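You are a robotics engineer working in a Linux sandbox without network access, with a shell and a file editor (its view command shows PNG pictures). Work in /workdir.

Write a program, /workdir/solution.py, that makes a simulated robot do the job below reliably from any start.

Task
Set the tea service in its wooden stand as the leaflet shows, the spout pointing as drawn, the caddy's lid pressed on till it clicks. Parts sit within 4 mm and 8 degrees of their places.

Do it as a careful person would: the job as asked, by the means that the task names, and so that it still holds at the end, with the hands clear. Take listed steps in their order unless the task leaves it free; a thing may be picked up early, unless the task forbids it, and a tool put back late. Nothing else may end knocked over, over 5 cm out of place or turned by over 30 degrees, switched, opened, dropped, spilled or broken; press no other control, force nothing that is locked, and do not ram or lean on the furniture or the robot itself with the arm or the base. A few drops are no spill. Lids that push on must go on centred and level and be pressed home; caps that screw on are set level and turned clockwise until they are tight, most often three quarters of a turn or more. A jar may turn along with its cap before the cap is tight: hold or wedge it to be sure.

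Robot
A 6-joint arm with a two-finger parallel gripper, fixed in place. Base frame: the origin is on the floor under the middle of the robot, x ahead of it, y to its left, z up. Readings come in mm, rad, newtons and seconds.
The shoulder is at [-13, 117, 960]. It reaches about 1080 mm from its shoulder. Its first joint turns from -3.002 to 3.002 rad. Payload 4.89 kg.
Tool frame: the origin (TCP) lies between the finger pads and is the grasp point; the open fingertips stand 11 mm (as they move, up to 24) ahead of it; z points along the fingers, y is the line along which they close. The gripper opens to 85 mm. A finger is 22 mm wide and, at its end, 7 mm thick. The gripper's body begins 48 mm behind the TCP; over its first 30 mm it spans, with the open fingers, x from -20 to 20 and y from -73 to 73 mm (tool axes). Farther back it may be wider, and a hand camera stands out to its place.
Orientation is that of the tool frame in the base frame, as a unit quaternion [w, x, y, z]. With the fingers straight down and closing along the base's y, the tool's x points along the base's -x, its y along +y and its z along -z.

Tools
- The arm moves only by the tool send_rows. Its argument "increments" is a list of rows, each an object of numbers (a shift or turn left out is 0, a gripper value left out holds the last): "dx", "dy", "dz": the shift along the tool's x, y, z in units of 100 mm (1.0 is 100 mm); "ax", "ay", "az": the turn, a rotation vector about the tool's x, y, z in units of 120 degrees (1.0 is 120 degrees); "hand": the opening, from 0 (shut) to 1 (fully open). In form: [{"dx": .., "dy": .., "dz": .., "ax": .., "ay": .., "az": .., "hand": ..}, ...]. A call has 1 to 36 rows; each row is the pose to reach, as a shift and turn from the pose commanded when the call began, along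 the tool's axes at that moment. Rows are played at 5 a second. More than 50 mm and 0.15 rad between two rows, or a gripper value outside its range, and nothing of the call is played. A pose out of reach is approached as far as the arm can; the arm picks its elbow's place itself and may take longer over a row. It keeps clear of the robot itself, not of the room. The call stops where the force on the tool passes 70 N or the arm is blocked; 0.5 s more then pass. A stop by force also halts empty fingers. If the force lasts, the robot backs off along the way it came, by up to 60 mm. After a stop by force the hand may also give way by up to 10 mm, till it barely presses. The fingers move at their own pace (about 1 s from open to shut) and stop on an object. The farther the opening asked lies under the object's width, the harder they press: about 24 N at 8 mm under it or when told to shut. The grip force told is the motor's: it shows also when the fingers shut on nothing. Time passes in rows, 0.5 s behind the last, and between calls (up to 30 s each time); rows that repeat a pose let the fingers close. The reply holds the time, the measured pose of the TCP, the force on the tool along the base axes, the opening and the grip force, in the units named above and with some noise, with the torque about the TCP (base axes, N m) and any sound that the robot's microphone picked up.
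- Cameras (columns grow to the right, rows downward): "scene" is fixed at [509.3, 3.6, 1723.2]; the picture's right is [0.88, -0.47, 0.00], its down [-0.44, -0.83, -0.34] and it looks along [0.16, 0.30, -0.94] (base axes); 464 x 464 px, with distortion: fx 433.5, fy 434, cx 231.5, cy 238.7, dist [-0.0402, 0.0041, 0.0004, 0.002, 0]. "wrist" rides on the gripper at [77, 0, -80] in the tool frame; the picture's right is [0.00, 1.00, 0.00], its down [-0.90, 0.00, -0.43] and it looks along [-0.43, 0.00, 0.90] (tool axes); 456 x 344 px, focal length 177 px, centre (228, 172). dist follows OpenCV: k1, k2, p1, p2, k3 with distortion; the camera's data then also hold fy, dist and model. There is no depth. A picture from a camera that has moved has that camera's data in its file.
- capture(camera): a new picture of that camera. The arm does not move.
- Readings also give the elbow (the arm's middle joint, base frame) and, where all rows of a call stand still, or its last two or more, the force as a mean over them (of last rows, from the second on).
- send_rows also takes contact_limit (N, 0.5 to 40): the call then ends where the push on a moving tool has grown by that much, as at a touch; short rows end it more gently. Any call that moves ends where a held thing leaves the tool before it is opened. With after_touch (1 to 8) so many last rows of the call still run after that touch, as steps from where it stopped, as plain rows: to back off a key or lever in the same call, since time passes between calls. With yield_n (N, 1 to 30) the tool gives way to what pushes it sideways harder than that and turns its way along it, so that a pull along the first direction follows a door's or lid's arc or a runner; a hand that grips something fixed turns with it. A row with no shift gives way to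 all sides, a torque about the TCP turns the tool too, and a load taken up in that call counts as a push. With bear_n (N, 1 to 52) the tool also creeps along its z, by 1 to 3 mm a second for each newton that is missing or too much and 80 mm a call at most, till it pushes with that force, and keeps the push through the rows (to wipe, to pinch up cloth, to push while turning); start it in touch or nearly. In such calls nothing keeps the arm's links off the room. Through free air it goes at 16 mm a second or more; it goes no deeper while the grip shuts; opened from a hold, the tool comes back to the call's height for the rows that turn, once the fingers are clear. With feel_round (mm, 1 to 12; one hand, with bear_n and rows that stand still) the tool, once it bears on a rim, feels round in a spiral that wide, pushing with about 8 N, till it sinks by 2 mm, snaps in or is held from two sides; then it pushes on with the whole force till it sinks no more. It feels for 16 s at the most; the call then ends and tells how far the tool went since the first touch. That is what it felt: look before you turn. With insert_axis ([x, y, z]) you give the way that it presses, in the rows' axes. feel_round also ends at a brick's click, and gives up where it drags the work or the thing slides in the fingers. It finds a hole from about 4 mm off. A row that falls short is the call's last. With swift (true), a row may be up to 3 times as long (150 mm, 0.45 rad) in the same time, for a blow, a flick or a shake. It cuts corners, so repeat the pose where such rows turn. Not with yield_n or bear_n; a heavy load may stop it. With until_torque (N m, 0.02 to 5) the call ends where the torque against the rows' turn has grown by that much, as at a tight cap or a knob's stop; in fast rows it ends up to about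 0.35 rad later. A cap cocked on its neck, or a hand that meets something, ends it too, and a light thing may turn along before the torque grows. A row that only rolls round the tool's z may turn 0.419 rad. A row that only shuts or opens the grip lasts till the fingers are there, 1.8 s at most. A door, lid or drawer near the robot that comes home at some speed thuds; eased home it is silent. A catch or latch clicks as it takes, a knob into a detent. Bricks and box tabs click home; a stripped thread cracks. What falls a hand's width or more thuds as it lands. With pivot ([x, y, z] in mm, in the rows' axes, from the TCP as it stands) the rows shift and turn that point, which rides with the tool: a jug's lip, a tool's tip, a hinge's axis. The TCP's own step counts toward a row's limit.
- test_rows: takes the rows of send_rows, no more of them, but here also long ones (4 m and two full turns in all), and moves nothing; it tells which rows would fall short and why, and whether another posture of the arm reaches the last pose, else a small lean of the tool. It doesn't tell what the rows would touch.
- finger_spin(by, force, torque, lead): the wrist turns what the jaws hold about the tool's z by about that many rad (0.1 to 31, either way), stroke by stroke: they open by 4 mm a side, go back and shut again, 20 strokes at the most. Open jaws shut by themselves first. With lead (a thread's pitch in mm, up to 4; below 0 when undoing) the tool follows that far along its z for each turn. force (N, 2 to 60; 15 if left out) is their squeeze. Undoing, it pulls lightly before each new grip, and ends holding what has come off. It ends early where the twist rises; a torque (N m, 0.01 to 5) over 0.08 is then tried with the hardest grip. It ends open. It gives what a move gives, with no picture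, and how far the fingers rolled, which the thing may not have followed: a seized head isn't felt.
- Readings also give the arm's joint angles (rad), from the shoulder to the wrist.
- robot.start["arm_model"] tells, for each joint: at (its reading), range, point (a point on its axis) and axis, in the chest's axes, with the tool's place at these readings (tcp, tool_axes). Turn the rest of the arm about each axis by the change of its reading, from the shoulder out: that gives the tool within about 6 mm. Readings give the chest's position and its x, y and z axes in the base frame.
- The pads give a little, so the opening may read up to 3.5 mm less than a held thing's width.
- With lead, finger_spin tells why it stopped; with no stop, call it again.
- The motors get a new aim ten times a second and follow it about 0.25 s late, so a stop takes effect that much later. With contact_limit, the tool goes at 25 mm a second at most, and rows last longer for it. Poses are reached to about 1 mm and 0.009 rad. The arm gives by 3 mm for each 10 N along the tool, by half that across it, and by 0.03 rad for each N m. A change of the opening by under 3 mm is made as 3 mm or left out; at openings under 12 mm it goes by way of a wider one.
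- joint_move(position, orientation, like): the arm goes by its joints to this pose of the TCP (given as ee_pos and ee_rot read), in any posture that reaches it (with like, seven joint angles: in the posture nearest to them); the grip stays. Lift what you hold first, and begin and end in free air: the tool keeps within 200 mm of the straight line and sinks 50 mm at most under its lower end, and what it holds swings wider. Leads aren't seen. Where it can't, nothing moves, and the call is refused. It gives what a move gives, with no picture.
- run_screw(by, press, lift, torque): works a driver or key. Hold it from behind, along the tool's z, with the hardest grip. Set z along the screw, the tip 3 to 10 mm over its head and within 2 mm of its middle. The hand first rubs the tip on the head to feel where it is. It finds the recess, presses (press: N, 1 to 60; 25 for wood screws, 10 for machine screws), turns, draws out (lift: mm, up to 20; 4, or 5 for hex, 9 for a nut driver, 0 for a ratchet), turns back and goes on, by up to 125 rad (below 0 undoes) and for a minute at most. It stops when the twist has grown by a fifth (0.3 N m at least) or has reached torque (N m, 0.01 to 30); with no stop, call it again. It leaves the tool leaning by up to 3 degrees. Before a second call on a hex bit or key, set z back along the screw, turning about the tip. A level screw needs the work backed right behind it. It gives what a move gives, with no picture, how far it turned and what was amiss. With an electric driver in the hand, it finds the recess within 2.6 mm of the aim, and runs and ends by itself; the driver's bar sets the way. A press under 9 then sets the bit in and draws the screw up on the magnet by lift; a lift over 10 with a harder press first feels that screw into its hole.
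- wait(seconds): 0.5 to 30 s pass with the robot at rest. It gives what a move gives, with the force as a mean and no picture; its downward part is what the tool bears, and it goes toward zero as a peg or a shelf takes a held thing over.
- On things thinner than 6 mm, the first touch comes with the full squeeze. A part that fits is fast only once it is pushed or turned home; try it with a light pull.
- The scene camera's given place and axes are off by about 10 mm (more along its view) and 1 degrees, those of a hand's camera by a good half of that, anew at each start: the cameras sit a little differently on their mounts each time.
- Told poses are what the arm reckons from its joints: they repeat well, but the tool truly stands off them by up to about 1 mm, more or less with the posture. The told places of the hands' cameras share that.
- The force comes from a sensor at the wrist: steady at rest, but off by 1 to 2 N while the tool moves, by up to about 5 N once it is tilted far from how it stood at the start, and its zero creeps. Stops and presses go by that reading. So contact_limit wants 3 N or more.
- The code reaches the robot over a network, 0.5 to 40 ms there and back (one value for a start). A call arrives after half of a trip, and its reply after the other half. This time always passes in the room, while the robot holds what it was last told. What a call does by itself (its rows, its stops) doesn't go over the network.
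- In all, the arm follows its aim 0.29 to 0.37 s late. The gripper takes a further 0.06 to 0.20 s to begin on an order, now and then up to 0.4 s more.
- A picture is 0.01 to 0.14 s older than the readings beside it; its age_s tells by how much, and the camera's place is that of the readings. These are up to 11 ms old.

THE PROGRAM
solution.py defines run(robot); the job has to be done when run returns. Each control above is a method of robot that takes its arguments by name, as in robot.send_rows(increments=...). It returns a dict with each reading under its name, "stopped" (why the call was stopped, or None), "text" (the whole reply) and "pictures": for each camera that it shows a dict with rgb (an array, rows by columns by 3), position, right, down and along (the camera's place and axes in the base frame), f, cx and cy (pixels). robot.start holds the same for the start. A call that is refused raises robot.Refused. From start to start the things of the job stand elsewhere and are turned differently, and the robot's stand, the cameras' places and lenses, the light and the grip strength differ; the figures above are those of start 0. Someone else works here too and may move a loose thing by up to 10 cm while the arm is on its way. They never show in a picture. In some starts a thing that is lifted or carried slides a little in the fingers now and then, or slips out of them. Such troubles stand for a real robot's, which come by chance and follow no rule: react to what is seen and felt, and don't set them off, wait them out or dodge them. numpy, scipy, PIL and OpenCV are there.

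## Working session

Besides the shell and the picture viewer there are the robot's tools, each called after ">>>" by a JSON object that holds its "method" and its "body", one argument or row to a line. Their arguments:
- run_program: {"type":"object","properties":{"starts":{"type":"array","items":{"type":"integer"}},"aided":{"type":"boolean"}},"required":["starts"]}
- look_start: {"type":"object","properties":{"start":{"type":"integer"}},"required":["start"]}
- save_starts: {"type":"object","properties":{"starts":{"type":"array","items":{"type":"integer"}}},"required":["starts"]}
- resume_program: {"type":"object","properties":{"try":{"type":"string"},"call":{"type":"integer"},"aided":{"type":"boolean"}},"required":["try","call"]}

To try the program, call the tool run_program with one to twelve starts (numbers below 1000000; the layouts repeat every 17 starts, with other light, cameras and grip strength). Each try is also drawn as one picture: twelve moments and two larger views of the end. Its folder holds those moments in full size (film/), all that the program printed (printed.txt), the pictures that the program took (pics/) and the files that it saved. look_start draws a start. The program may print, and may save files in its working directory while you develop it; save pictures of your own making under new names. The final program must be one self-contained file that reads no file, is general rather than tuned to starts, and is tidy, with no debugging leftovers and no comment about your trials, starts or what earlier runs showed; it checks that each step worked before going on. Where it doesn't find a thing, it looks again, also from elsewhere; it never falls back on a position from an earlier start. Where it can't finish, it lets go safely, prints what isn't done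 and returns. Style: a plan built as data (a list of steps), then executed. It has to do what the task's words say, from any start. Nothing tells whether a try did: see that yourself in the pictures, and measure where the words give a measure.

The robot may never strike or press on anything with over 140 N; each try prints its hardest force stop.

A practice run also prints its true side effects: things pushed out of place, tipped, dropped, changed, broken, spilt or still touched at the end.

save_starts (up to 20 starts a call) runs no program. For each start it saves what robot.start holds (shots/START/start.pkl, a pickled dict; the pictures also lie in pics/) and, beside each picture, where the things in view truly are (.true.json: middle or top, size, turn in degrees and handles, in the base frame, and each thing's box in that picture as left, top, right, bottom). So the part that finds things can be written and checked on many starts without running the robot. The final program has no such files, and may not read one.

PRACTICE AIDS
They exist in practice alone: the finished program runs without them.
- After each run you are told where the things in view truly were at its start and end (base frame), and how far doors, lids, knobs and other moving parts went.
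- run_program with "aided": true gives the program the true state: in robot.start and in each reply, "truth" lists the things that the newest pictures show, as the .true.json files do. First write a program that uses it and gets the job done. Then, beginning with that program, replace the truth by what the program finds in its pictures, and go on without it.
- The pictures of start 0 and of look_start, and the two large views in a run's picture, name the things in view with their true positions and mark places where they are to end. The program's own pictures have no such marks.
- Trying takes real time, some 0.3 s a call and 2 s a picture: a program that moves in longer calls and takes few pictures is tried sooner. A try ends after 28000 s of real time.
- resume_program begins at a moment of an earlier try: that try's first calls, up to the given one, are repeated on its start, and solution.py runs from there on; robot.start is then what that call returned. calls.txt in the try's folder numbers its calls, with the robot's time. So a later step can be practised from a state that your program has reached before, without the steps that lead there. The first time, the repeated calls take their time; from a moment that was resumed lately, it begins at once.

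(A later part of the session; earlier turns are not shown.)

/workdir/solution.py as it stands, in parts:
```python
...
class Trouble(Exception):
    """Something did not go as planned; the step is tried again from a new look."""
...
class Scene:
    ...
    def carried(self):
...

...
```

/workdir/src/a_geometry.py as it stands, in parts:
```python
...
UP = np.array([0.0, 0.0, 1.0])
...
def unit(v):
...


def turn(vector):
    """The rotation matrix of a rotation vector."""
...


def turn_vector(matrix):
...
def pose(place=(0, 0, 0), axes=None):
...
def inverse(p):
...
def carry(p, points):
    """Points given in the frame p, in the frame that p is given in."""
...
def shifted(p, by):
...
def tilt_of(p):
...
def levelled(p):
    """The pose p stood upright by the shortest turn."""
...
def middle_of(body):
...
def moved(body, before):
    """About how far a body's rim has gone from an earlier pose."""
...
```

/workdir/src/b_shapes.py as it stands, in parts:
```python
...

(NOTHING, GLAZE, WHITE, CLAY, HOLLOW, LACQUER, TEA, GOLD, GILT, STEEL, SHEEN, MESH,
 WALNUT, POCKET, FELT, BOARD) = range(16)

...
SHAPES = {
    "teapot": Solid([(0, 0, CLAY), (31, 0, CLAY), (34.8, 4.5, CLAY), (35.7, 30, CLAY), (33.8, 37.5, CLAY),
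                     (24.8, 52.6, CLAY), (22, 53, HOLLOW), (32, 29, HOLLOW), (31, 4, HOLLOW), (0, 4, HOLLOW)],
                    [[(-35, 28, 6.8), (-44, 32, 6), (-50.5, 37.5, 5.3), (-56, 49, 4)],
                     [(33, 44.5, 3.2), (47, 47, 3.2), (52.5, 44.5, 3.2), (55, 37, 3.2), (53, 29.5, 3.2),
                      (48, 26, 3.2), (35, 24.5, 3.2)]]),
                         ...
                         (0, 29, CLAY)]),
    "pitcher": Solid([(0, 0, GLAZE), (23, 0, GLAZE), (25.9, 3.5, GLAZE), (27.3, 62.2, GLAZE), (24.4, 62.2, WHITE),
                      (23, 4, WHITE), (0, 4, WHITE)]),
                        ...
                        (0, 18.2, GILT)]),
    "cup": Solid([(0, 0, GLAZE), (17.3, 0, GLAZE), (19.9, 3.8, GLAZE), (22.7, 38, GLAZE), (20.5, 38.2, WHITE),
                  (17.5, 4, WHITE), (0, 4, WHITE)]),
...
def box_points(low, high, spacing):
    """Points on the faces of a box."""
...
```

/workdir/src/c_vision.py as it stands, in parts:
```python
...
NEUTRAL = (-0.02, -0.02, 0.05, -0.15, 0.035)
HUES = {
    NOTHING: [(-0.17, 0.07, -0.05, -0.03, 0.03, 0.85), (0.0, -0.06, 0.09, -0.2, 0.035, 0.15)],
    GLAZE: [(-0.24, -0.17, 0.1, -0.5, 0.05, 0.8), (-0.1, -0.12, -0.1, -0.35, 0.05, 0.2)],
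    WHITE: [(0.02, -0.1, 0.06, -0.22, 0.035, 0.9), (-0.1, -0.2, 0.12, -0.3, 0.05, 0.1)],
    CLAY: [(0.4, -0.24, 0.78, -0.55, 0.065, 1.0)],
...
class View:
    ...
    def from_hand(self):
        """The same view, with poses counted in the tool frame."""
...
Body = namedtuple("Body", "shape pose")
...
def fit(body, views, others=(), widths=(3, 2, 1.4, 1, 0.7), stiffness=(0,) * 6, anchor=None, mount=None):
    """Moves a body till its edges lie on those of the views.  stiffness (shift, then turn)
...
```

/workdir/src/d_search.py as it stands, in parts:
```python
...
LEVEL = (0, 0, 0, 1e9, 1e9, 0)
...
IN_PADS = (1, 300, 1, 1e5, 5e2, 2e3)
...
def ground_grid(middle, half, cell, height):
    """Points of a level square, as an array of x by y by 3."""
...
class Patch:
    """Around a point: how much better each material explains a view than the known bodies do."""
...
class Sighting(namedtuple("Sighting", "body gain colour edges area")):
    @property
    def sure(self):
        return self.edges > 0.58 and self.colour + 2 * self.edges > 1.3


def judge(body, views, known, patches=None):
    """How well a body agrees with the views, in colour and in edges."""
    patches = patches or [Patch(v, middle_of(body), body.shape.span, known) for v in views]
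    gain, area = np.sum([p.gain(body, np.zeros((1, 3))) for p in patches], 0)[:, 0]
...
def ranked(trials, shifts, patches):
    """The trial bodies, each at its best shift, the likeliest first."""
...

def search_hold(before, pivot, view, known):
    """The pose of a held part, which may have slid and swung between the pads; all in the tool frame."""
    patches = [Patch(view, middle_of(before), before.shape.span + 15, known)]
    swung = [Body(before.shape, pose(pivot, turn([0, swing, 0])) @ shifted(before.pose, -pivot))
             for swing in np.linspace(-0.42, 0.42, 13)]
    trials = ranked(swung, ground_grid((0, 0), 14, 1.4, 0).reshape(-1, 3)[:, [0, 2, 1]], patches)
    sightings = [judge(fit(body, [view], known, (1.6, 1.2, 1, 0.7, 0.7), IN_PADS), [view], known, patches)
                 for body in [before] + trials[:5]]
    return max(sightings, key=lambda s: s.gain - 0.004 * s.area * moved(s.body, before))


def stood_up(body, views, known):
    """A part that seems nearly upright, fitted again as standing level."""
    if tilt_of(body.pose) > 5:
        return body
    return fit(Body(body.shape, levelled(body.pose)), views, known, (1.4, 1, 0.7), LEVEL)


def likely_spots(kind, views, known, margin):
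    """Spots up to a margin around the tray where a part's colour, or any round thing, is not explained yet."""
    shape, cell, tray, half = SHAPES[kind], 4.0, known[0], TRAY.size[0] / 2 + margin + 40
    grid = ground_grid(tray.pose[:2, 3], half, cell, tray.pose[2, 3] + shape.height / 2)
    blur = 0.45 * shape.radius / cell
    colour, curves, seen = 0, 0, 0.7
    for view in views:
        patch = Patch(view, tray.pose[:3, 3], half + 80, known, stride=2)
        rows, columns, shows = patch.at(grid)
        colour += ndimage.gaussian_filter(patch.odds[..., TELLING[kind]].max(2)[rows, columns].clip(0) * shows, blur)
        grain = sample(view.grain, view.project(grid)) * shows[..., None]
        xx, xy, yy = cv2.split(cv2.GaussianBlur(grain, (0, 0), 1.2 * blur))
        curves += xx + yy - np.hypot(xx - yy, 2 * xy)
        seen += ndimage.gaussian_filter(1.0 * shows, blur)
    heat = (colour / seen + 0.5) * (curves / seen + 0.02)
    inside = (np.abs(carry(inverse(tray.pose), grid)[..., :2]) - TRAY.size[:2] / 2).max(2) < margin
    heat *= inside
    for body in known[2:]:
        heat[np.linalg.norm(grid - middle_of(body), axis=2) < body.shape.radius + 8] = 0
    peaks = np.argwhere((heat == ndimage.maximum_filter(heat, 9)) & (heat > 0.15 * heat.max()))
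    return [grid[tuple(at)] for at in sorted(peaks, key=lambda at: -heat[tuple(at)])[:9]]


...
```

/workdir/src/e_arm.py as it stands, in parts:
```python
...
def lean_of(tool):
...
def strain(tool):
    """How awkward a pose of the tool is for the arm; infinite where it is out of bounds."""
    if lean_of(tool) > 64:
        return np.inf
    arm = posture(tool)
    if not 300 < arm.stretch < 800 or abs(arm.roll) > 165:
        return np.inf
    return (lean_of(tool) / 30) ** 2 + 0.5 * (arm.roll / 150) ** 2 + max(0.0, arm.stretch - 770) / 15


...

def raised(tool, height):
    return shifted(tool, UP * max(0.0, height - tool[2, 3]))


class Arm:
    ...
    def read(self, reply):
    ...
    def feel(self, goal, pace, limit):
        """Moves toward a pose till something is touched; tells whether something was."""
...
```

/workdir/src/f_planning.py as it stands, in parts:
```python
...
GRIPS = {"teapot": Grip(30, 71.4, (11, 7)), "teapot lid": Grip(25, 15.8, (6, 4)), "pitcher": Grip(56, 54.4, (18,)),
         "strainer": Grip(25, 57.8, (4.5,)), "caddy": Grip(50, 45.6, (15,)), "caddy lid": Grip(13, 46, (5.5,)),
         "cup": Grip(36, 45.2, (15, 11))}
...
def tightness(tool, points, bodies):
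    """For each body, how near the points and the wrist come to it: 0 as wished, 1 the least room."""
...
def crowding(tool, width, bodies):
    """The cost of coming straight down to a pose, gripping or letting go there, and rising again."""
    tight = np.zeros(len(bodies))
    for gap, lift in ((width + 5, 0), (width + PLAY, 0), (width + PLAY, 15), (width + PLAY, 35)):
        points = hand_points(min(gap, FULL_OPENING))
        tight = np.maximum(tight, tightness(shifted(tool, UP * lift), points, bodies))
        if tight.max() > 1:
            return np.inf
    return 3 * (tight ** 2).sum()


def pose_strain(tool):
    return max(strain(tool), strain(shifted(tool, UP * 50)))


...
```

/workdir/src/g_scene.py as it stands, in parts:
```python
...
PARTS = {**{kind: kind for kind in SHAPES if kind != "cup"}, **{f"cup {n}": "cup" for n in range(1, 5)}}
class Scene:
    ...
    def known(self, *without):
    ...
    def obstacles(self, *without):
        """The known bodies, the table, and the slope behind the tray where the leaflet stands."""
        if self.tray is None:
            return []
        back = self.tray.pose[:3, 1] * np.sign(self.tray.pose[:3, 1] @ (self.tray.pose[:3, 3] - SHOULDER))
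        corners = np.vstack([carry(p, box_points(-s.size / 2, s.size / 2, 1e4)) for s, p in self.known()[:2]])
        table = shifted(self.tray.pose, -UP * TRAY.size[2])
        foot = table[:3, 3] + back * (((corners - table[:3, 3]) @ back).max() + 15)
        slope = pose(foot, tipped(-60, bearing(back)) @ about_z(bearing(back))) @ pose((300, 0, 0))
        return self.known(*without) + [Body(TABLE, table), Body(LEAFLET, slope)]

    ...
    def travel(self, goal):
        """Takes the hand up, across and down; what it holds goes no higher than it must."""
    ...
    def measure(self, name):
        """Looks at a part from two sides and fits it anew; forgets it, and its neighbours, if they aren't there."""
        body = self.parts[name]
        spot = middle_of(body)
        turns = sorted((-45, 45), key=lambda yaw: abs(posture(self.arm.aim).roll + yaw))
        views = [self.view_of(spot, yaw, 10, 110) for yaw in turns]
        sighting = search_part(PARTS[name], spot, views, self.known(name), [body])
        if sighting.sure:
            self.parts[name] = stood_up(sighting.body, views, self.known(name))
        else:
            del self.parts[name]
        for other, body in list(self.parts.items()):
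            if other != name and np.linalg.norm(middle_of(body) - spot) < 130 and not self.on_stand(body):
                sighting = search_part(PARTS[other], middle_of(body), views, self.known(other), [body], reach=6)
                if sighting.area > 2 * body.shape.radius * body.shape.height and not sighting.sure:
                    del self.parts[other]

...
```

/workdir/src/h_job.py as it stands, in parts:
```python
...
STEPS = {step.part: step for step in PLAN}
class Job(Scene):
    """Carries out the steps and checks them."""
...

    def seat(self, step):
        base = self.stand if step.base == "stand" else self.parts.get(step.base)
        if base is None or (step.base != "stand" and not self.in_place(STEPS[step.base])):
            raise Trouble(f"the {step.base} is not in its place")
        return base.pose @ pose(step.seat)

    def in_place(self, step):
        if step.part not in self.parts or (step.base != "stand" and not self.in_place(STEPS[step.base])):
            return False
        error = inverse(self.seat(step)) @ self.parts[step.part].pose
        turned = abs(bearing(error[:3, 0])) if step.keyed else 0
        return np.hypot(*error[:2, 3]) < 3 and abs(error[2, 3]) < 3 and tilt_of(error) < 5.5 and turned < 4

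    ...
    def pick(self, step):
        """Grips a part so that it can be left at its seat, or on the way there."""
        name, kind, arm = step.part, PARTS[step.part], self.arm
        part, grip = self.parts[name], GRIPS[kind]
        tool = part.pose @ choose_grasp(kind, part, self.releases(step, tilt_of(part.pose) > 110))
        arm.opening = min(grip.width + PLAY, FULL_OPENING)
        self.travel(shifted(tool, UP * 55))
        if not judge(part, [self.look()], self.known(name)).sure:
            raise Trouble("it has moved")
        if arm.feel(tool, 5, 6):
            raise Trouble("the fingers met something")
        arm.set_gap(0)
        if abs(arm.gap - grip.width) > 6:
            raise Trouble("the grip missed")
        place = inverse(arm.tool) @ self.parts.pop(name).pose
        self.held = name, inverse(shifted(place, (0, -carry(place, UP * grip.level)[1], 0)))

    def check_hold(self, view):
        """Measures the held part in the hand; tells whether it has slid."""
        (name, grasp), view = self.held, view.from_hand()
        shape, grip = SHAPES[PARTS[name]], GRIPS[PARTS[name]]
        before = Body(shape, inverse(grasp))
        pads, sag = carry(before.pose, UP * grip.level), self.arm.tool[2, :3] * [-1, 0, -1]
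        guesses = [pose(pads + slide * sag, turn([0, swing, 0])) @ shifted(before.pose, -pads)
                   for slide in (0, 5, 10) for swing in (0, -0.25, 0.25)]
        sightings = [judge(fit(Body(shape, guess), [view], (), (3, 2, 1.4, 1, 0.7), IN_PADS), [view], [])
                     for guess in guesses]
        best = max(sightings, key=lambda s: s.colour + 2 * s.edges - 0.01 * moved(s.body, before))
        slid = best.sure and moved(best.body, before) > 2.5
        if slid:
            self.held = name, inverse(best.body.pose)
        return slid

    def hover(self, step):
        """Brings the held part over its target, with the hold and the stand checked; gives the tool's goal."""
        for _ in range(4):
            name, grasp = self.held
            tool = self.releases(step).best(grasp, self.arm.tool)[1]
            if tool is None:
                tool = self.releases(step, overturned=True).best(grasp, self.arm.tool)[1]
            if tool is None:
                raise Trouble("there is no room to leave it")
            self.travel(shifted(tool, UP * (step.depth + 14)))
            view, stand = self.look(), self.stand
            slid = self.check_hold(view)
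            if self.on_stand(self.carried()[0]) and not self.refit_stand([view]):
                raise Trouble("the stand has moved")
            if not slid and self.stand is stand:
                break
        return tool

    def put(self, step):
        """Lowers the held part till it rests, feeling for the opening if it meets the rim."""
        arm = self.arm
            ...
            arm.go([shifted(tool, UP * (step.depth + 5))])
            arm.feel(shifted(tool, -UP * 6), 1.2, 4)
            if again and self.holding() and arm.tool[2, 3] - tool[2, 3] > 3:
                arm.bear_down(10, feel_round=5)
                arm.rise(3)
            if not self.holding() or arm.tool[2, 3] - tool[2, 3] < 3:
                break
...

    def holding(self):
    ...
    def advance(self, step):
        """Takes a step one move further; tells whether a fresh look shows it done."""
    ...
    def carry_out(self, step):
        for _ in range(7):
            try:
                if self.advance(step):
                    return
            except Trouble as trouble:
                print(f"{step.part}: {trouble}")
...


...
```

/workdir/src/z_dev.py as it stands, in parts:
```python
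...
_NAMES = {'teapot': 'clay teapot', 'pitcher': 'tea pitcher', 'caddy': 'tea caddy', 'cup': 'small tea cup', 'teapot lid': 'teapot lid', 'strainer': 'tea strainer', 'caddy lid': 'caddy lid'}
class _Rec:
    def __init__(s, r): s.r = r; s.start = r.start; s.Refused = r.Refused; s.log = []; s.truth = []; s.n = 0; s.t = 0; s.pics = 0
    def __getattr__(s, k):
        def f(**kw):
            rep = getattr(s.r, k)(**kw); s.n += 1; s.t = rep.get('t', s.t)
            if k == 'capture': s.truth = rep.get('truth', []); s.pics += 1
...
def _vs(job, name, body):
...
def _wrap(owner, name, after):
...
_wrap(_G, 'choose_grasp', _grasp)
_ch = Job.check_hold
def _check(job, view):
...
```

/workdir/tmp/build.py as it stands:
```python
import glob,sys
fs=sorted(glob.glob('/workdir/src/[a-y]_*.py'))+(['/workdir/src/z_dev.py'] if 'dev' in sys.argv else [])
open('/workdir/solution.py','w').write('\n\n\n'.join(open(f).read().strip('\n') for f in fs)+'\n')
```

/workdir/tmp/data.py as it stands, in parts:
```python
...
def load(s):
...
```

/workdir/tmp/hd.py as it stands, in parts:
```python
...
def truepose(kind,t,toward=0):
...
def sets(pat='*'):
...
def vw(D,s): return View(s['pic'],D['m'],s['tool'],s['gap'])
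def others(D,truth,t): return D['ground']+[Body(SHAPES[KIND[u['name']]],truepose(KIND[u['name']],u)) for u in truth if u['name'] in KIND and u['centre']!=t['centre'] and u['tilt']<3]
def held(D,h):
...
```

```bash
cd /workdir && python - <<'EOF'
p='/workdir/src/b_shapes.py'; s=open(p).read()
s=s.replace("""(NOTHING, GLAZE, WHITE, CLAY, HOLLOW, LACQUER, TEA, GOLD, GILT, STEEL, SHEEN, MESH,
 WALNUT, POCKET, FELT, BOARD) = range(16)""","""(NOTHING, GLAZE, RIM, WHITE, CLAY, HOLLOW, LACQUER, TEA, GOLD, GILT, STEEL, SHEEN, MESH,
 WALNUT, POCKET, FELT, BOARD) = range(17)""")
s=s.replace("(27.3, 62.2, GLAZE)","(27.3, 62.2, RIM)").replace("(22.7, 38, GLAZE)","(22.7, 38, RIM)")
open(p,'w').write(s)
p='/workdir/src/c_vision.py'; s=open(p).read()
s=s.replace("""    GLAZE: [(-0.24, -0.17, 0.1, -0.5, 0.05, 0.8), (-0.1, -0.12, -0.1, -0.35, 0.05, 0.2)],
""","""    GLAZE: CELADON,
    RIM: CELADON,
""").replace("HUES = {","CELADON = [(-0.24, -0.17, 0.1, -0.5, 0.05, 0.8), (-0.1, -0.12, -0.1, -0.35, 0.05, 0.2)]\nHUES = {")
open(p,'w').write(s)
EOF
export OMP_NUM_THREADS=1 OPENBLAS_NUM_THREADS=1
python tmp/g9.py 0 cup,pitcher > tmp/o1.txt 2>&1 & python tmp/g9.py 1 cup,pitcher; wait; cat tmp/o1.txt; python tmp/g9s.py
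```

```text
cup        seated 0 n53 tilt rms 0.9 max 2.1 | level xy max 1.4 z -2.1..1.5 | margin max 0.04 | edges min 0.64 med 0.75 c min 0.73 yaw 0.0
cup        seated 1 n68 tilt rms 2.0 max 6.8 | level xy max 2.2 z -1.8..1.7 | margin max 0.10 | edges min 0.63 med 0.77 c min 0.89 yaw 0.0
pitcher    seated 0 n13 tilt rms 0.6 max 0.8 | level xy max 1.1 z -0.7..1.1 | margin max 0.02 | edges min 0.68 med 0.75 c min 0.82 yaw 0.0
pitcher    seated 1 n16 tilt rms 0.9 max 1.4 | level xy max 1.3 z -0.7..1.6 | margin max 0.03 | edges min 0.71 med 0.79 c min 0.85 yaw 0.0
start10 62 pitcher 17 17 [-0.53  0.07  0.47] c0.84 e0.78 margin 1.21
start10 113 cup 28 28 [ 0.03 -0.11  1.06] c0.78 e0.75 margin 1.60
start12 176 cup 86 86 [-1.02 -0.07 -0.15] c0.87 e0.77 margin 2.20
start14 164 pitcher 20 20 [ 0.05 -0.64 -0.1 ] c0.77 e0.73 margin 1.55
start14 254 cup 86 86 [-0.95 -0.97  0.1 ] c0.89 e0.78 margin 2.29
start16 152 cup 86 87 [ 0.06 -0.39  0.49] c0.96 e0.75 margin 2.30
start16 209 cup 85 85 [-0.43 -0.15  1.17] c0.92 e0.76 margin 2.45
start8 150 cup 21 23 [-0.81  0.59 -0.8 ] c0.74 e0.70 margin 0.85
start2 176 cup 87 86 [0.06 0.41 0.75] c0.82 e0.79 margin 2.17
start11 236 cup 27 27 [-0.99  0.63 -0.14] c0.76 e0.71 margin 1.49
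start13 152 cup 25 24 [ 0.06 -0.01 -0.51] c0.71 e0.79 margin 1.52
start15 229 cup 22 22 [ 0.87 -0.07  0.1 ] c0.44 e0.77 margin 1.18
start5 64 pitcher 18 19 [ 0.64  0.63 -0.33] c0.73 e0.77 margin 1.53
start5 191 cup 86 86 [0.35 0.43 0.73] c0.85 e0.79 margin 2.36
start7 214 cup 22 25 [-0.4  -1.8   0.55] c0.82 e0.61 margin 1.21
start9 193 cup 87 89 [ 0.12 -0.42  0.7 ] c0.89 e0.75 margin 2.41
```

```bash
cd /workdir && grep -v '^ *$' runs/010_start7/printed.txt | sed -n '/^#301/,/^#390/p' | cut -c1-220; grep -v '^ *$' runs/010_start7/printed.txt | grep -B3 -A8 'left the' | cut -c1-260
```

```text
#301 t551 measure cup 3 True at [728.7 251.4 781.7] tilt 8 c0.93 e0.68 err [1.7 0.4 2.7] truetilt 0 SEAT [-1.   4.8  2.5] yaw 0
   grasp pitch 0 pick lean 8 roll -17 str 568 crowd 1.6 | put lean 0 roll -22 cost 0.0 cpu 1.6
! SLID #308   in hand gap 45.5 moved [ 2.5 -0.   2.9] turn [-0.1 10.5  0.3] c0.84 e0.74 err [ 0.  -1.1 -0.4] truetilt 9
   stand moved 0.7 [ 0.7 -0.1  0. ] e0.77
#310   in hand gap 45.5 moved [-0.4 -0.  -0.6] turn [-0.  -0.7  0.2] c0.83 e0.74 err [ 0.2  0.2 -0.8] truetilt 2
   stand moved 0.7 [0.6 0.1 0. ] e0.77
#312   let go off seat [-0.3 -0.4 -0.5] gap 45.5
#318 t583 measure cup 3 True at [725.9 251.4 780.5] tilt 2 c0.97 e0.66 err [-0.1 -0.6  1.5] truetilt 0 SEAT [-0.1 -0.6  1.1] yaw 0
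#322 t589 measure cup 4 True at [580.4  74.6 763.1] tilt 2 c0.93 e0.64 err [-0.6 -0.4  0.1] truetilt 0 
   grasp pitch 0 pick lean 0 roll -21 str 414 crowd 1.6 | put lean 0 roll -27 cost 0.0 cpu 1.7
! SLID #329   in hand gap 45.2 moved [0.5 0.  9.5] turn [-0.  -0.1 -0. ] c0.81 e0.69 err [-0.6 -0.9  1.9] truetilt 2
   stand moved 1.1 [0.8 0.6 0. ] e0.77
#331   in hand gap 45.2 moved [ 0.4 -0.  -0.1] turn [-0. -0. -0.] c0.83 e0.67 err [-0.2 -0.6  1.6] truetilt 1
   stand moved 0.5 [0.4 0.2 0. ] e0.76
#333   let go off seat [-0.3  0.2  1.7] gap 45.2
#339 t620 measure cup 4 True at [728.7 183.7 780.5] tilt 6 c0.95 e0.64 err [-0.3 -1.3  1.5] truetilt 0 SEAT [-0.3  2.6  1.2] yaw 0
   grasp pitch 0 pick lean 6 roll -26 str 558 crowd 1.5 | put lean 0 roll -27 cost 0.0 cpu 1.8
!     #345 {} at [727.9, 183.7, 840.2] F [-0.1, 0.0, -0.9] gap 0.4 stopped in row 5: the held thing left the tool; the commanded pose is now the measured one 
cup 4: the arm was stopped on its way (stopped in row 5: the held thing left the tool; the commanded pose is now the measured one)
#345   let go off seat [ 0.2 -0.  32.9] gap 0.4
   stand moved 0.9 [ 0.8 -0.1  0. ] e0.72
#352 reviewed
! #360 search cpu 4 missing [] mount [ 6.2 -1.2 -0.1]
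#364 t659 measure cup 4 True at [729.7 183.4 780. ] tilt 6 c0.96 e0.62 err [ 0.7 -1.6  1. ] truetilt 0 SEAT [0.2 3.6 0.7] yaw 0
   grasp pitch 0 pick lean 6 roll -25 str 560 crowd 1.5 | put lean 0 roll -27 cost 0.0 cpu 1.7
#371   in hand gap 44.5 moved [0.2 0.  0. ] turn [-0.   3.3  0. ] c0.79 e0.60 err [ 0.4 -1.7  0.3] truetilt 7
   stand moved 0.9 [ 0.8 -0.   0. ] e0.73
#373   let go off seat [ 0.2 -0.   2.2] gap 44.5
#379 t688 measure cup 4 True at [726.7 183.6 781.4] tilt 4 c0.95 e0.67 err [-0.3 -1.4  2.4] truetilt 0 SEAT [-0.4 -1.5  2. ] yaw 0
   stand moved 1.1 [ 1.  -0.2  0. ] e0.75
#385 reviewed
#389 t700 measure teapot lid True at [557.7 246.1 745.5] tilt 161 c0.96 e0.75 err [ 2.7 -0.9 -9.5] truetilt 19 
teapot lid: no grip is free
   stand moved 0.9 [ 0.8 -0.2  0. ] e0.76
#395 reviewed
#399 t713 measure teapot lid True at [557.9 246.2 745. ] tilt 160 c0.96 e0.76 err [  2.9  -0.8 -10. ] truetilt 19 
teapot lid: no grip is free
   stand moved 1.1 [ 0.9 -0.2  0. ] e0.76
#405 reviewed
#409 t726 measure teapot lid True at [557.9 246.3 745.4] tilt 160 c0.96 e0.74 err [ 2.9 -0.7 -9.6] truetilt 19 
teapot lid: no grip is free
   stand moved 1.1 [ 0.9 -0.1  0. ] e0.76
#415 reviewed
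#419 t738 measure teapot lid True at [558.  246.2 745. ] tilt 161 c0.96 e0.73 err [  3.   -0.8 -10. ] truetilt 19 
teapot lid: no grip is free
   stand moved 1.2 [ 1.  -0.1  0. ] e0.75
#425 reviewed
#429 t751 measure teapot lid True at [557.8 246.1 745. ] tilt 161 c0.96 e0.75 err [  2.8  -0.9 -10. ] truetilt 19 
teapot lid: no grip is free
   stand moved 1.1 [ 1. -0.  0.] e0.76
#435 reviewed
#439 t764 measure teapot lid True at [557.8 246.  745.5] tilt 161 c0.96 e0.75 err [ 2.8 -1.  -9.5] truetilt 19 
teapot lid: no grip is free
   stand moved 1.1 [ 0.9 -0.2  0. ] e0.76
#445 reviewed
#449 t777 measure teapot lid True at [557.9 246.  745.6] tilt 160 c0.96 e0.74 err [ 2.9 -1.  -9.4] truetilt 19 
teapot lid: no grip is free
   stand moved 1.1 [ 0.9 -0.2  0. ] e0.77
#455 reviewed
#459 t790 measure cup 1 True at [722.1 386.8 778.6] tilt 5 c0.93 e0.65 err [-0.9 -1.2 -0.4] truetilt 0 SEAT [ 0.8  0.6 -0.7] yaw 0
   stand moved 1.2 [ 1.  -0.3  0. ] e0.75
#465 reviewed
#469 t802 measure teapot lid True at [557.9 246.1 745.4] tilt 160 c0.96 e0.74 err [ 2.9 -0.9 -9.6] truetilt 19 
teapot lid: no grip is free
   stand moved 1.1 [ 1.  -0.3  0. ] e0.75
#475 reviewed
#479 t815 measure teapot lid True at [558.  246.2 745.3] tilt 159 c0.96 e0.75 err [ 3.  -0.8 -9.7] truetilt 19 
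teapot lid: no grip is free
   stand moved 0.9 [ 0.7 -0.2  0. ] e0.76
#485 reviewed
#489 t828 measure teapot lid True at [557.9 246.3 745.6] tilt 160 c0.96 e0.75 err [ 2.9 -0.7 -9.4] truetilt 19 
teapot lid: no grip is free
   stand moved 1.2 [ 1.1 -0.1  0. ] e0.75
#495 reviewed
#499 t841 measure teapot lid True at [558.1 246.2 744.7] tilt 160 c0.96 e0.74 err [  3.1  -0.8 -10.3] truetilt 19 
teapot lid: no grip is free
   stand moved 1.3 [ 1.  -0.2  0. ] e0.75
#505 reviewed
#509 t854 measure teapot lid True at [558.  246.1 744.9] tilt 161 c0.97 e0.74 err [  3.   -0.9 -10.1] truetilt 19 
teapot lid: no grip is free
   stand moved 1.1 [ 1.  -0.3  0. ] e0.76
#515 reviewed
#519 t866 measure teapot lid True at [558.  246.  745.2] tilt 161 c0.96 e0.74 err [ 3.  -1.  -9.8] truetilt 19 
teapot lid: no grip is free
   stand moved 1.2 [ 1.1 -0.1  0. ] e0.74
#525 reviewed
#529 t879 measure teapot lid True at [557.8 246.1 745.3] tilt 162 c0.96 e0.74 err [ 2.8 -0.9 -9.7] truetilt 19 
teapot lid: no grip is free
   stand moved 1.1 [ 1.  -0.1  0. ] e0.75
#535 reviewed
   stand moved 1.1 [ 0.9 -0.3  0. ] e0.76
#541 reviewed
Not done: teapot lid
calls 541 pics 221 robot time 892.6 cpu 163
#333   let go off seat [-0.3  0.2  1.7] gap 45.2
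#339 t620 measure cup 4 True at [728.7 183.7 780.5] tilt 6 c0.95 e0.64 err [-0.3 -1.3  1.5] truetilt 0 SEAT [-0.3  2.6  1.2] yaw 0
   grasp pitch 0 pick lean 6 roll -26 str 558 crowd 1.5 | put lean 0 roll -27 cost 0.0 cpu 1.8
!     #345 {} at [727.9, 183.7, 840.2] F [-0.1, 0.0, -0.9] gap 0.4 stopped in row 5: the held thing left the tool; the commanded pose is now the measured one 
cup 4: the arm was stopped on its way (stopped in row 5: the held thing left the tool; the commanded pose is now the measured one)
#345   let go off seat [ 0.2 -0.  32.9] gap 0.4
   stand moved 0.9 [ 0.8 -0.1  0. ] e0.72
#352 reviewed
! #360 search cpu 4 missing [] mount [ 6.2 -1.2 -0.1]
#364 t659 measure cup 4 True at [729.7 183.4 780. ] tilt 6 c0.96 e0.62 err [ 0.7 -1.6  1. ] truetilt 0 SEAT [0.2 3.6 0.7] yaw 0
   grasp pitch 0 pick lean 6 roll -25 str 560 crowd 1.5 | put lean 0 roll -27 cost 0.0 cpu 1.7
#371   in hand gap 44.5 moved [0.2 0.  0. ] turn [-0.   3.3  0. ] c0.79 e0.60 err [ 0.4 -1.7  0.3] truetilt 7
   stand moved 0.9 [ 0.8 -0.   0. ] e0.73
```

```bash
cd /workdir && python - <<'EOF'
def edit(p,*pairs):
    p='/workdir/src/'+p; s=open(p).read()
    for a,b in pairs:
        assert s.count(a)==1,(p,a,s.count(a)); s=s.replace(a,b)
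    open(p,'w').write(s)
s=open('/workdir/src/d_search.py').read()
edit('d_search.py',
('''    @property
    def sure(self):
        return self.edges > 0.58 and self.colour + 2 * self.edges > 1.3
''','''    @property
    def score(self):
        return self.colour + 2 * self.edges

    @property
    def sure(self):
        return self.edges > 0.56 and self.score > 1.3
'''),
(s[s.index("def search_hold("):s.index("def likely_spots(")],'''def search_hold(before, pivot, view, known):
    """The pose of a held part, which may have slid and swung between the pads; all in the tool frame."""
    patches = [Patch(view, middle_of(before), before.shape.span + 15, known)]
    swung = [Body(before.shape, pose(pivot, turn([0, swing, 0])) @ shifted(before.pose, -pivot))
             for swing in np.linspace(-0.42, 0.42, 13)]
    shifts = ground_grid((0, 0), 14, 1.4, 0).reshape(-1, 3)[:, [0, 2, 1]]
    trials = ranked(swung[6:7], shifts, patches) + ranked(swung, shifts, patches)[:7]
    kept, slid, *rest = [judge(fit(body, [view], known, (1.6, 1.2, 1, 0.7, 0.7), IN_PADS), [view], known, patches)
                         for body in [before] + trials]
    return max([(kept.score + 0.22, kept), (slid.score + 0.1, slid)] + [(s.score, s) for s in rest],
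               key=lambda option: option[0])[1]


def stood_up(sighting, views, known):
    """The part as standing level, unless the views tell clearly that it leans."""
    body = sighting.body
    if tilt_of(body.pose) > 12:
        return body
    level = fit(Body(body.shape, levelled(body.pose)), views, known, (1.4, 1, 0.7), LEVEL)
    return level if judge(level, views, known).score > sighting.score - 0.2 else body


'''))
edit('g_scene.py',("stood_up(sighting.body,","stood_up(sighting,"),
('''        corners = np.vstack([carry(p, box_points(-s.size / 2, s.size / 2, 1e4)) for s, p in self.known()[:2]])
''','''        corners = np.vstack([carry(p, box_points(-s.size / 2, s.size / 2, 1e4)) for s, p in self.known()[:2]]
                            + [carry(p, s.skin) for s, p in self.parts.values()])
'''),
('"""The known bodies, the table, and the slope behind the tray where the leaflet stands."""','"""The known bodies, the table, and the slope behind them all where the leaflet stands."""'))
edit('e_arm.py',("arm.stretch < 800","arm.stretch < 808"),
('''def raised(tool, height):''','''def backed(tool, by):
    """The tool drawn upward in the plane of its pads."""
    return shifted(tool, by * unit(UP - tool[:3, 1] * tool[2, 1]))


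def raised(tool, height):'''))
edit('f_planning.py',
('''"""The cost of coming straight down to a pose, gripping or letting go there, and rising again."""''','''"""The cost of coming down to a pose, gripping or letting go there, and rising again."""'''),
("tightness(shifted(tool, UP * lift), points, bodies))\n        if tight.max() > 1:","tightness(backed(tool, lift), points, bodies))\n        if tight.max() > 1.2:"),
("    return 3 * (tight ** 2).sum()\n","    return 3 * (tight ** 2).sum() + 50 * np.maximum(tight - 1, 0).sum()\n"),
("strain(shifted(tool, UP * 50))","strain(backed(tool, 55))"))
s=open('/workdir/src/h_job.py').read()
edit('h_job.py',
("self.travel(shifted(tool, UP * 55))","self.travel(backed(tool, 55))"),
(s[s.index("    def check_hold("):s.index("    def hover(")],'''    def check_hold(self, view):
        """Measures the held part in the hand; tells whether it has slid."""
        name, grasp = self.held
        before = Body(SHAPES[PARTS[name]], inverse(grasp))
        around = [Body(shape, inverse(view.tool) @ place) for shape, place in self.known()]
        sighting = search_hold(before, carry(before.pose, UP * GRIPS[PARTS[name]].level), view.from_hand(), around)
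        slid = sighting.sure and moved(sighting.body, before) > 3.5
        if slid:
            self.held = name, inverse(sighting.body.pose)
        return slid

'''),
("arm.feel(shifted(tool, -UP * 6), 1.2, 4)\n            if again","arm.feel(shifted(tool, -UP * 12), 1.2, 4)\n            if again"),
("return np.hypot(*error[:2, 3]) < 3 and abs(error[2, 3]) < 3 and tilt_of(error) < 5.5 and turned < 4","return max(np.hypot(*error[:2, 3]), abs(error[2, 3])) < 3.5 and tilt_of(error) < 6 and turned < 4"),
)
EOF
cat > tmp/g6.py <<'EOF'
exec(open('/workdir/tmp/hd.py').read())
part=int(sys.argv[1]); rng=np.random.default_rng(part); R=[]
for i,D in enumerate(sets()):
    if i%2!=part: continue
    for h in D['hand']:
        t,kind=held(D,h); I=inverse(h['tool']); v=vw(D,h).from_hand()
        if t['tilt']>2: continue
        K=[Body(s,I@p) for s,p in others(D,h['truth'],t)]
        true=Body(SHAPES[kind],I@truepose(kind,dict(t,tilt=0))); piv=carry(true.pose,UP*GRIPS[kind].level)
        for mode in range(3):
            d=np.array([rng.uniform(-1,1),0,rng.uniform(-1,1)]); a=0
            if mode==1: d+=v.pose[:3,:3]@[0,0,0]+h['tool'][2,:3]*[1,0,1]*rng.choice([-1,1])*rng.uniform(4,12)
            if mode==2: a=rng.choice([-1,1])*rng.uniform(.1,.3); d*=3
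            before=Body(true.shape,pose(piv+d,turn([0,a,0]))@shifted(true.pose,-piv))
            s=search_hold(before,piv+d,v,K); slid=s.sure and moved(s.body,before)>3.5; b=s.body if slid else before
            e=h['tool'][:3,:3]@(b.pose[:3,3]-true.pose[:3,3]); tl=np.degrees(turn_vector(b.pose[:3,:3]@true.pose[:3,:3].T))[1]
            R.append((kind,mode,slid,np.hypot(*e[:2]),e[2],tl,lean_of(h['tool'])))
pickle.dump(R,open(f'tmp/r{part}.pkl','wb'))
EOF
cat > tmp/g6s.py <<'EOF'
import pickle,numpy as np
np.set_printoptions(precision=1,suppress=True)
R=sum((pickle.load(open(f'tmp/r{i}.pkl','rb')) for i in (0,1)),[])
for mode in range(3):
  for k in sorted({r[0] for r in R}):
    a=np.array([r[2:] for r in R if r[0]==k and r[1]==mode],float); b=a[(a[:,1]>3.5)|(abs(a[:,2])>4)|(abs(a[:,3])>7)]
    print(mode,k,len(a),'slid',int(a[:,0].sum()),'bad',len(b),*b[:3])
EOF
export OMP_NUM_THREADS=1 OPENBLAS_NUM_THREADS=1
python tmp/g6.py 0 > tmp/o1.txt 2>&1 & python tmp/g6.py 1; wait; cat tmp/o1.txt; python tmp/g6s.py
```

```text
0 caddy 16 slid 0 bad 0
0 caddy lid 16 slid 0 bad 0
0 cup 68 slid 0 bad 0
0 pitcher 16 slid 0 bad 0
0 strainer 17 slid 0 bad 0
0 teapot 19 slid 3 bad 0
0 teapot lid 14 slid 0 bad 0
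1 caddy 16 slid 16 bad 0
1 caddy lid 16 slid 14 bad 1 [ 0.   0.3 -4.9  0.   0.4]
1 cup 68 slid 60 bad 6 [0.  0.2 4.8 0.  0.4] [0.  0.4 4.7 0.  0.3] [0.  0.2 4.4 0.  0.8]
1 pitcher 16 slid 15 bad 2 [ 1.   5.3 -1.4 -5.  23.6] [ 0.   0.6  6.6  0.  12.5]
1 strainer 17 slid 15 bad 2 [0.  0.3 4.7 0.  0.4] [0.  0.5 4.2 0.  0.4]
1 teapot 19 slid 17 bad 2 [0.  0.3 4.5 0.  0.5] [0.  0.1 5.3 0.  1.4]
1 teapot lid 14 slid 13 bad 2 [ 1.   0.1 -4.5  4.9  0.5] [ 0.   0.4 -4.9  0.   0.3]
2 caddy 16 slid 16 bad 0
2 caddy lid 16 slid 13 bad 3 [ 0.   0.7 -1.8 -7.4 12.1] [0.  1.6 1.8 7.3 0.6] [ 0.   1.6 -0.9  9.5  0.6]
2 cup 68 slid 58 bad 9 [ 0.   6.7  3.3 13.9 48.5] [ 0.   8.   2.4 14.6 47.8] [0.  4.6 1.8 7.5 0.2]
2 pitcher 16 slid 16 bad 1 [ 1.   5.6 -1.4 -5.3 23.6]
2 strainer 17 slid 15 bad 2 [ 0.   4.8  2.  -9.   0.2] [ 0.   4.5  2.6 -9.9  0.4]
2 teapot 19 slid 18 bad 2 [ 1.   2.9 -0.4  7.2 36.1] [ 0.   5.5  1.3 11.2  0.5]
2 teapot lid 14 slid 8 bad 7 [ 0.   4.1  1.9  7.1 12.4] [ 0.   2.8 -1.5 -7.9  0.3] [ 0.   4.2  2.6 10.3  0.4]
```

```bash
cd /workdir && cat > tmp/ed.py <<'EOF'
def edit(p,*pairs):
    p='/workdir/src/'+p; s=open(p).read()
    for a,b in pairs:
        assert s.count(a)==1,(p,a,s.count(a)); s=s.replace(a,b)
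    open(p,'w').write(s)
def part(p,a,b):
    s=open('/workdir/src/'+p).read(); i=s.index(a); return s[i:s.index(b,i)]
EOF
python - <<'EOF'
exec(open('/workdir/tmp/ed.py').read())
edit('h_job.py',
(part('h_job.py','    def seat(','        error = '),'''    def ready(self, step):
        return step.base == "stand" or self.in_place(STEPS[step.base])

    def seat(self, step):
        if not self.ready(step):
            raise Trouble(f"the {step.base} is not in its place")
        return self.parts.get(step.base, self.stand).pose @ pose(step.seat)

    def in_place(self, step):
        if step.part not in self.parts or not self.ready(step):
            return False
'''),
("if again and self.holding() and arm.tool[2, 3] - tool[2, 3] > 3:","if again and self.holding() and arm.tool[2, 3] - tool[2, 3] > step.depth / 2:"),
("arm.tool[2, 3] - tool[2, 3] < 3:","arm.tool[2, 3] - tool[2, 3] < step.depth / 2:"),
("        for _ in range(7):\n            try:\n                if self.advance(step):\n                    return\n","        for _ in range(10):\n            try:\n                if not self.ready(step) or self.advance(step):\n                    break\n"),
)
edit('z_dev.py',
(part('z_dev.py','_ch = Job.check_hold','_rs = '),'''_wrap(_G, 'search_hold', lambda r, dt, before, *a: _last.update(h=(r, before)))
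def _check(r, dt, job, view):
    s, e = _last['h']; body = s.body
    print('%s#%d   in hand gap %.1f moved %s turn %s c%.2f e%.2f' % ('! SLID ' * bool(r) + '! UNSURE ' * (not s.sure), job.robot.n, job.arm.gap, middle_of(body) - middle_of(e), np.degrees(turn_vector(body.pose[:3, :3] @ e.pose[:3, :3].T)), s.colour, s.edges), _vs(job, job.held[0], job.carried()[0]))
_wrap(Job, 'check_hold', _check)
'''),
("            rep = getattr(s.r, k)(**kw); s.n += 1;","""            rows = kw.get('increments', [])
            if len(kw) == 1 and len(rows) > 3 and rows[0]['hand'] == 0 and s.gap > 10 and s.rng.random() < _DROPS:
                rows = rows[:s.rng.integers(2, len(rows))]; s.r.send_rows(increments=rows)
                s.r.send_rows(increments=[dict(hand=min(1, (s.gap + 14) / 85))] * 3)
                rep = dict(s.r.send_rows(increments=[dict(hand=0)] * 5)); rep['stopped'] = 'PRACTICE DROP'
            else: rep = getattr(s.r, k)(**kw)
            s.gap = rep.get('finger_gap', s.gap); s.n += 1;"""),
("s.pics = 0\n","s.pics = 0; s.gap = 85; s.rng = np.random.default_rng(int(r.start['pictures']['wrist']['rgb'].sum()))\n"),
("class _Rec:","_DROPS = 0.0\nclass _Rec:"),
)
EOF
sed -i "s/^open('\/workdir\/solution.py','w').write(\(.*\))$/t=\1\nif len(sys.argv)>2: t=t.replace('_DROPS = 0.0','_DROPS = '+sys.argv[2])\nopen('\/workdir\/solution.py','w').write(t)/" tmp/build.py; cat tmp/build.py; python tmp/build.py dev; python -c "import ast;ast.parse(open('solution.py').read())"; grep -n "_DROPS" solution.py
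```

```text
import glob,sys
fs=sorted(glob.glob('/workdir/src/[a-y]_*.py'))+(['/workdir/src/z_dev.py'] if 'dev' in sys.argv else [])
t='\n\n\n'.join(open(f).read().strip('\n') for f in fs)+'\n'
if len(sys.argv)>2: t=t.replace('_DROPS = 0.0','_DROPS = '+sys.argv[2])
open('/workdir/solution.py','w').write(t)
1486:_DROPS = 0.0
1492:            if len(kw) == 1 and len(rows) > 3 and rows[0]['hand'] == 0 and s.gap > 10 and s.rng.random() < _DROPS:
```

>>> {"method": "run_program", "body": {
  "starts": [108,109,111,116],
  "aided": true
}}

```text
start 108: the program ran to its end; ended at 448 s after 229 calls; force stops 0; side effects: none; picture: runs/011_start108/film.png
truly, at the start (base frame, mm): wooden tea stand middle [757.0, 324.0, 760.0], turned -86.0 degrees; clay teapot middle [835.0, 565.0, 771.0], turned -84.0 degrees; tea pitcher middle [733.0, 115.0, 775.0], turned 106.0 degrees; tea caddy middle [851.0, 135.0, 775.0], turned -171.0 degrees; small tea cup middle [673.0, 539.0, 763.0], turned -86.0 degrees; small tea cup middle [583.0, 572.0, 763.0], turned -124.0 degrees; small tea cup middle [568.0, 433.0, 763.0], turned 5.0 degrees; small tea cup middle [599.0, 44.0, 763.0], turned -9.0 degrees; teapot lid middle [629.0, 226.0, 758.0], turned -97.0 degrees; tea strainer middle [548.0, 349.0, 758.0], turned 110.0 degrees; caddy lid middle [633.0, 150.0, 753.0], turned -174.0 degrees; tea things board middle [702.0, 320.0, 739.0], turned -86.0 degrees
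truly, at the end (base frame, mm): wooden tea stand middle [757.0, 324.0, 760.0], turned -86.0 degrees; clay teapot middle [786.0, 392.0, 787.0], turned -86.0 degrees; tea pitcher middle [796.0, 291.0, 791.0], turned 128.0 degrees; tea caddy middle [800.0, 224.0, 791.0], turned -123.0 degrees; small tea cup middle [705.0, 354.0, 779.0], turned -69.0 degrees; small tea cup middle [700.0, 423.0, 779.0], turned -137.0 degrees; small tea cup middle [710.0, 287.0, 779.0], turned 14.0 degrees; teapot lid middle [785.0, 393.0, 820.0], turned -92.0 degrees; tea strainer middle [795.0, 291.0, 817.0], turned 112.0 degrees; caddy lid middle [800.0, 224.0, 824.0], turned -146.0 degrees; tea things board middle [702.0, 320.0, 739.0], turned -86.0 degrees; tea service leaflet middle [1056.0, 361.0, 868.0], turned -92.0 degrees

start 109: the program ran to its end; ended at 482 s after 254 calls; force stops 0; side effects: none; picture: runs/011_start109/film.png
truly, at the start (base frame, mm): wooden tea stand middle [776.0, 287.0, 760.0], turned -89.0 degrees; clay teapot middle [841.0, 521.0, 771.0], turned -109.0 degrees; tea pitcher middle [590.0, -9.0, 775.0], turned -108.0 degrees; tea caddy middle [816.0, 51.0, 775.0], turned -156.0 degrees; small tea cup middle [677.0, 523.0, 763.0], turned -162.0 degrees; small tea cup middle [545.0, 538.0, 759.0], turned 38.0 degrees; small tea cup middle [577.0, 447.0, 763.0], turned 90.0 degrees; small tea cup middle [581.0, 75.0, 763.0], turned 71.0 degrees; teapot lid middle [555.0, 247.0, 755.0], turned 83.0 degrees; tea strainer middle [628.0, 357.0, 758.0], turned -80.0 degrees; caddy lid middle [717.0, 22.0, 753.0], turned -89.0 degrees
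truly, at the end (base frame, mm): wooden tea stand middle [776.0, 287.0, 760.0], turned -89.0 degrees; clay teapot middle [808.0, 354.0, 787.0], turned -89.0 degrees; tea pitcher middle [813.0, 252.0, 791.0], turned -121.0 degrees; tea caddy middle [814.0, 185.0, 791.0], turned -141.0 degrees; small tea cup middle [725.0, 319.0, 779.0], turned -163.0 degrees; small tea cup middle [724.0, 389.0, 779.0], turned 23.0 degrees; small tea cup middle [727.0, 252.0, 779.0], turned 87.0 degrees; small tea cup middle [730.0, 185.0, 779.0], turned 97.0 degrees; teapot lid middle [807.0, 354.0, 820.0], turned 82.0 degrees; tea strainer middle [812.0, 252.0, 817.0], turned -88.0 degrees; caddy lid middle [814.0, 185.0, 824.0], turned -108.0 degrees; tea things board middle [721.0, 286.0, 739.0], turned -89.0 degrees; tea service leaflet middle [1027.0, 314.0, 868.0], turned -87.0 degrees

start 111: the program ran to its end; ended at 3772 s after 2459 calls; force stops 0; side effects: tea cup1 on the floor; picture: runs/011_start111/film.png
truly, at the start (base frame, mm): wooden tea stand middle [799.0, 212.0, 760.0], turned 87.0 degrees; clay teapot middle [780.0, 459.0, 771.0], turned -90.0 degrees; tea pitcher middle [621.0, 64.0, 775.0], turned -168.0 degrees; tea caddy middle [779.0, -14.0, 775.0], turned 88.0 degrees; small tea cup middle [854.0, 525.0, 763.0], turned -171.0 degrees; small tea cup middle [509.0, 471.0, 756.0], turned -92.0 degrees; small tea cup middle [618.0, 348.0, 763.0], turned -90.0 degrees; small tea cup middle [629.0, -34.0, 763.0], turned -50.0 degrees; teapot lid middle [551.0, 156.0, 758.0], turned 122.0 degrees; tea strainer middle [600.0, 280.0, 758.0], turned -90.0 degrees; caddy lid middle [666.0, 157.0, 753.0], turned 83.0 degrees
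truly, at the end (base frame, mm):

start 116: the program ran to its end; ended at 739 s after 406 calls; force stops 0; side effects: none; picture: runs/011_start116/film.png
truly, at the start (base frame, mm): wooden tea stand middle [705.0, 330.0, 760.0], turned -90.0 degrees; clay teapot middle [796.0, 642.0, 768.0], turned -36.0 degrees; tea pitcher middle [481.0, 135.0, 772.0], turned 50.0 degrees; tea caddy middle [733.0, 74.0, 775.0], turned -89.0 degrees; small tea cup middle [458.0, 594.0, 756.0], turned 111.0 degrees; small tea cup middle [574.0, 568.0, 763.0], turned -173.0 degrees; small tea cup middle [521.0, 488.0, 763.0], turned -160.0 degrees; small tea cup middle [584.0, 82.0, 763.0], turned 46.0 degrees; teapot lid middle [483.0, 272.0, 755.0], turned -70.0 degrees; tea strainer middle [570.0, 380.0, 758.0], turned 108.0 degrees; caddy lid middle [575.0, 163.0, 753.0], turned 26.0 degrees
truly, at the end (base frame, mm): wooden tea stand middle [705.0, 330.0, 760.0], turned -90.0 degrees; clay teapot middle [738.0, 396.0, 787.0], turned -90.0 degrees; tea pitcher middle [741.0, 294.0, 791.0], turned 54.0 degrees; tea caddy middle [740.0, 227.0, 791.0], turned -46.0 degrees; small tea cup middle [654.0, 432.0, 779.0], turned 135.0 degrees; small tea cup middle [656.0, 364.0, 779.0], turned 156.0 degrees; small tea cup middle [655.0, 296.0, 779.0], turned -160.0 degrees; teapot lid middle [738.0, 396.0, 820.0], turned -66.0 degrees; tea strainer middle [741.0, 294.0, 817.0], turned 108.0 degrees; caddy lid middle [740.0, 227.0, 824.0], turned 15.0 degrees; tea things board middle [650.0, 330.0, 739.0], turned -90.0 degrees; tea service leaflet middle [995.0, 265.0, 868.0], turned -102.0 degrees
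```

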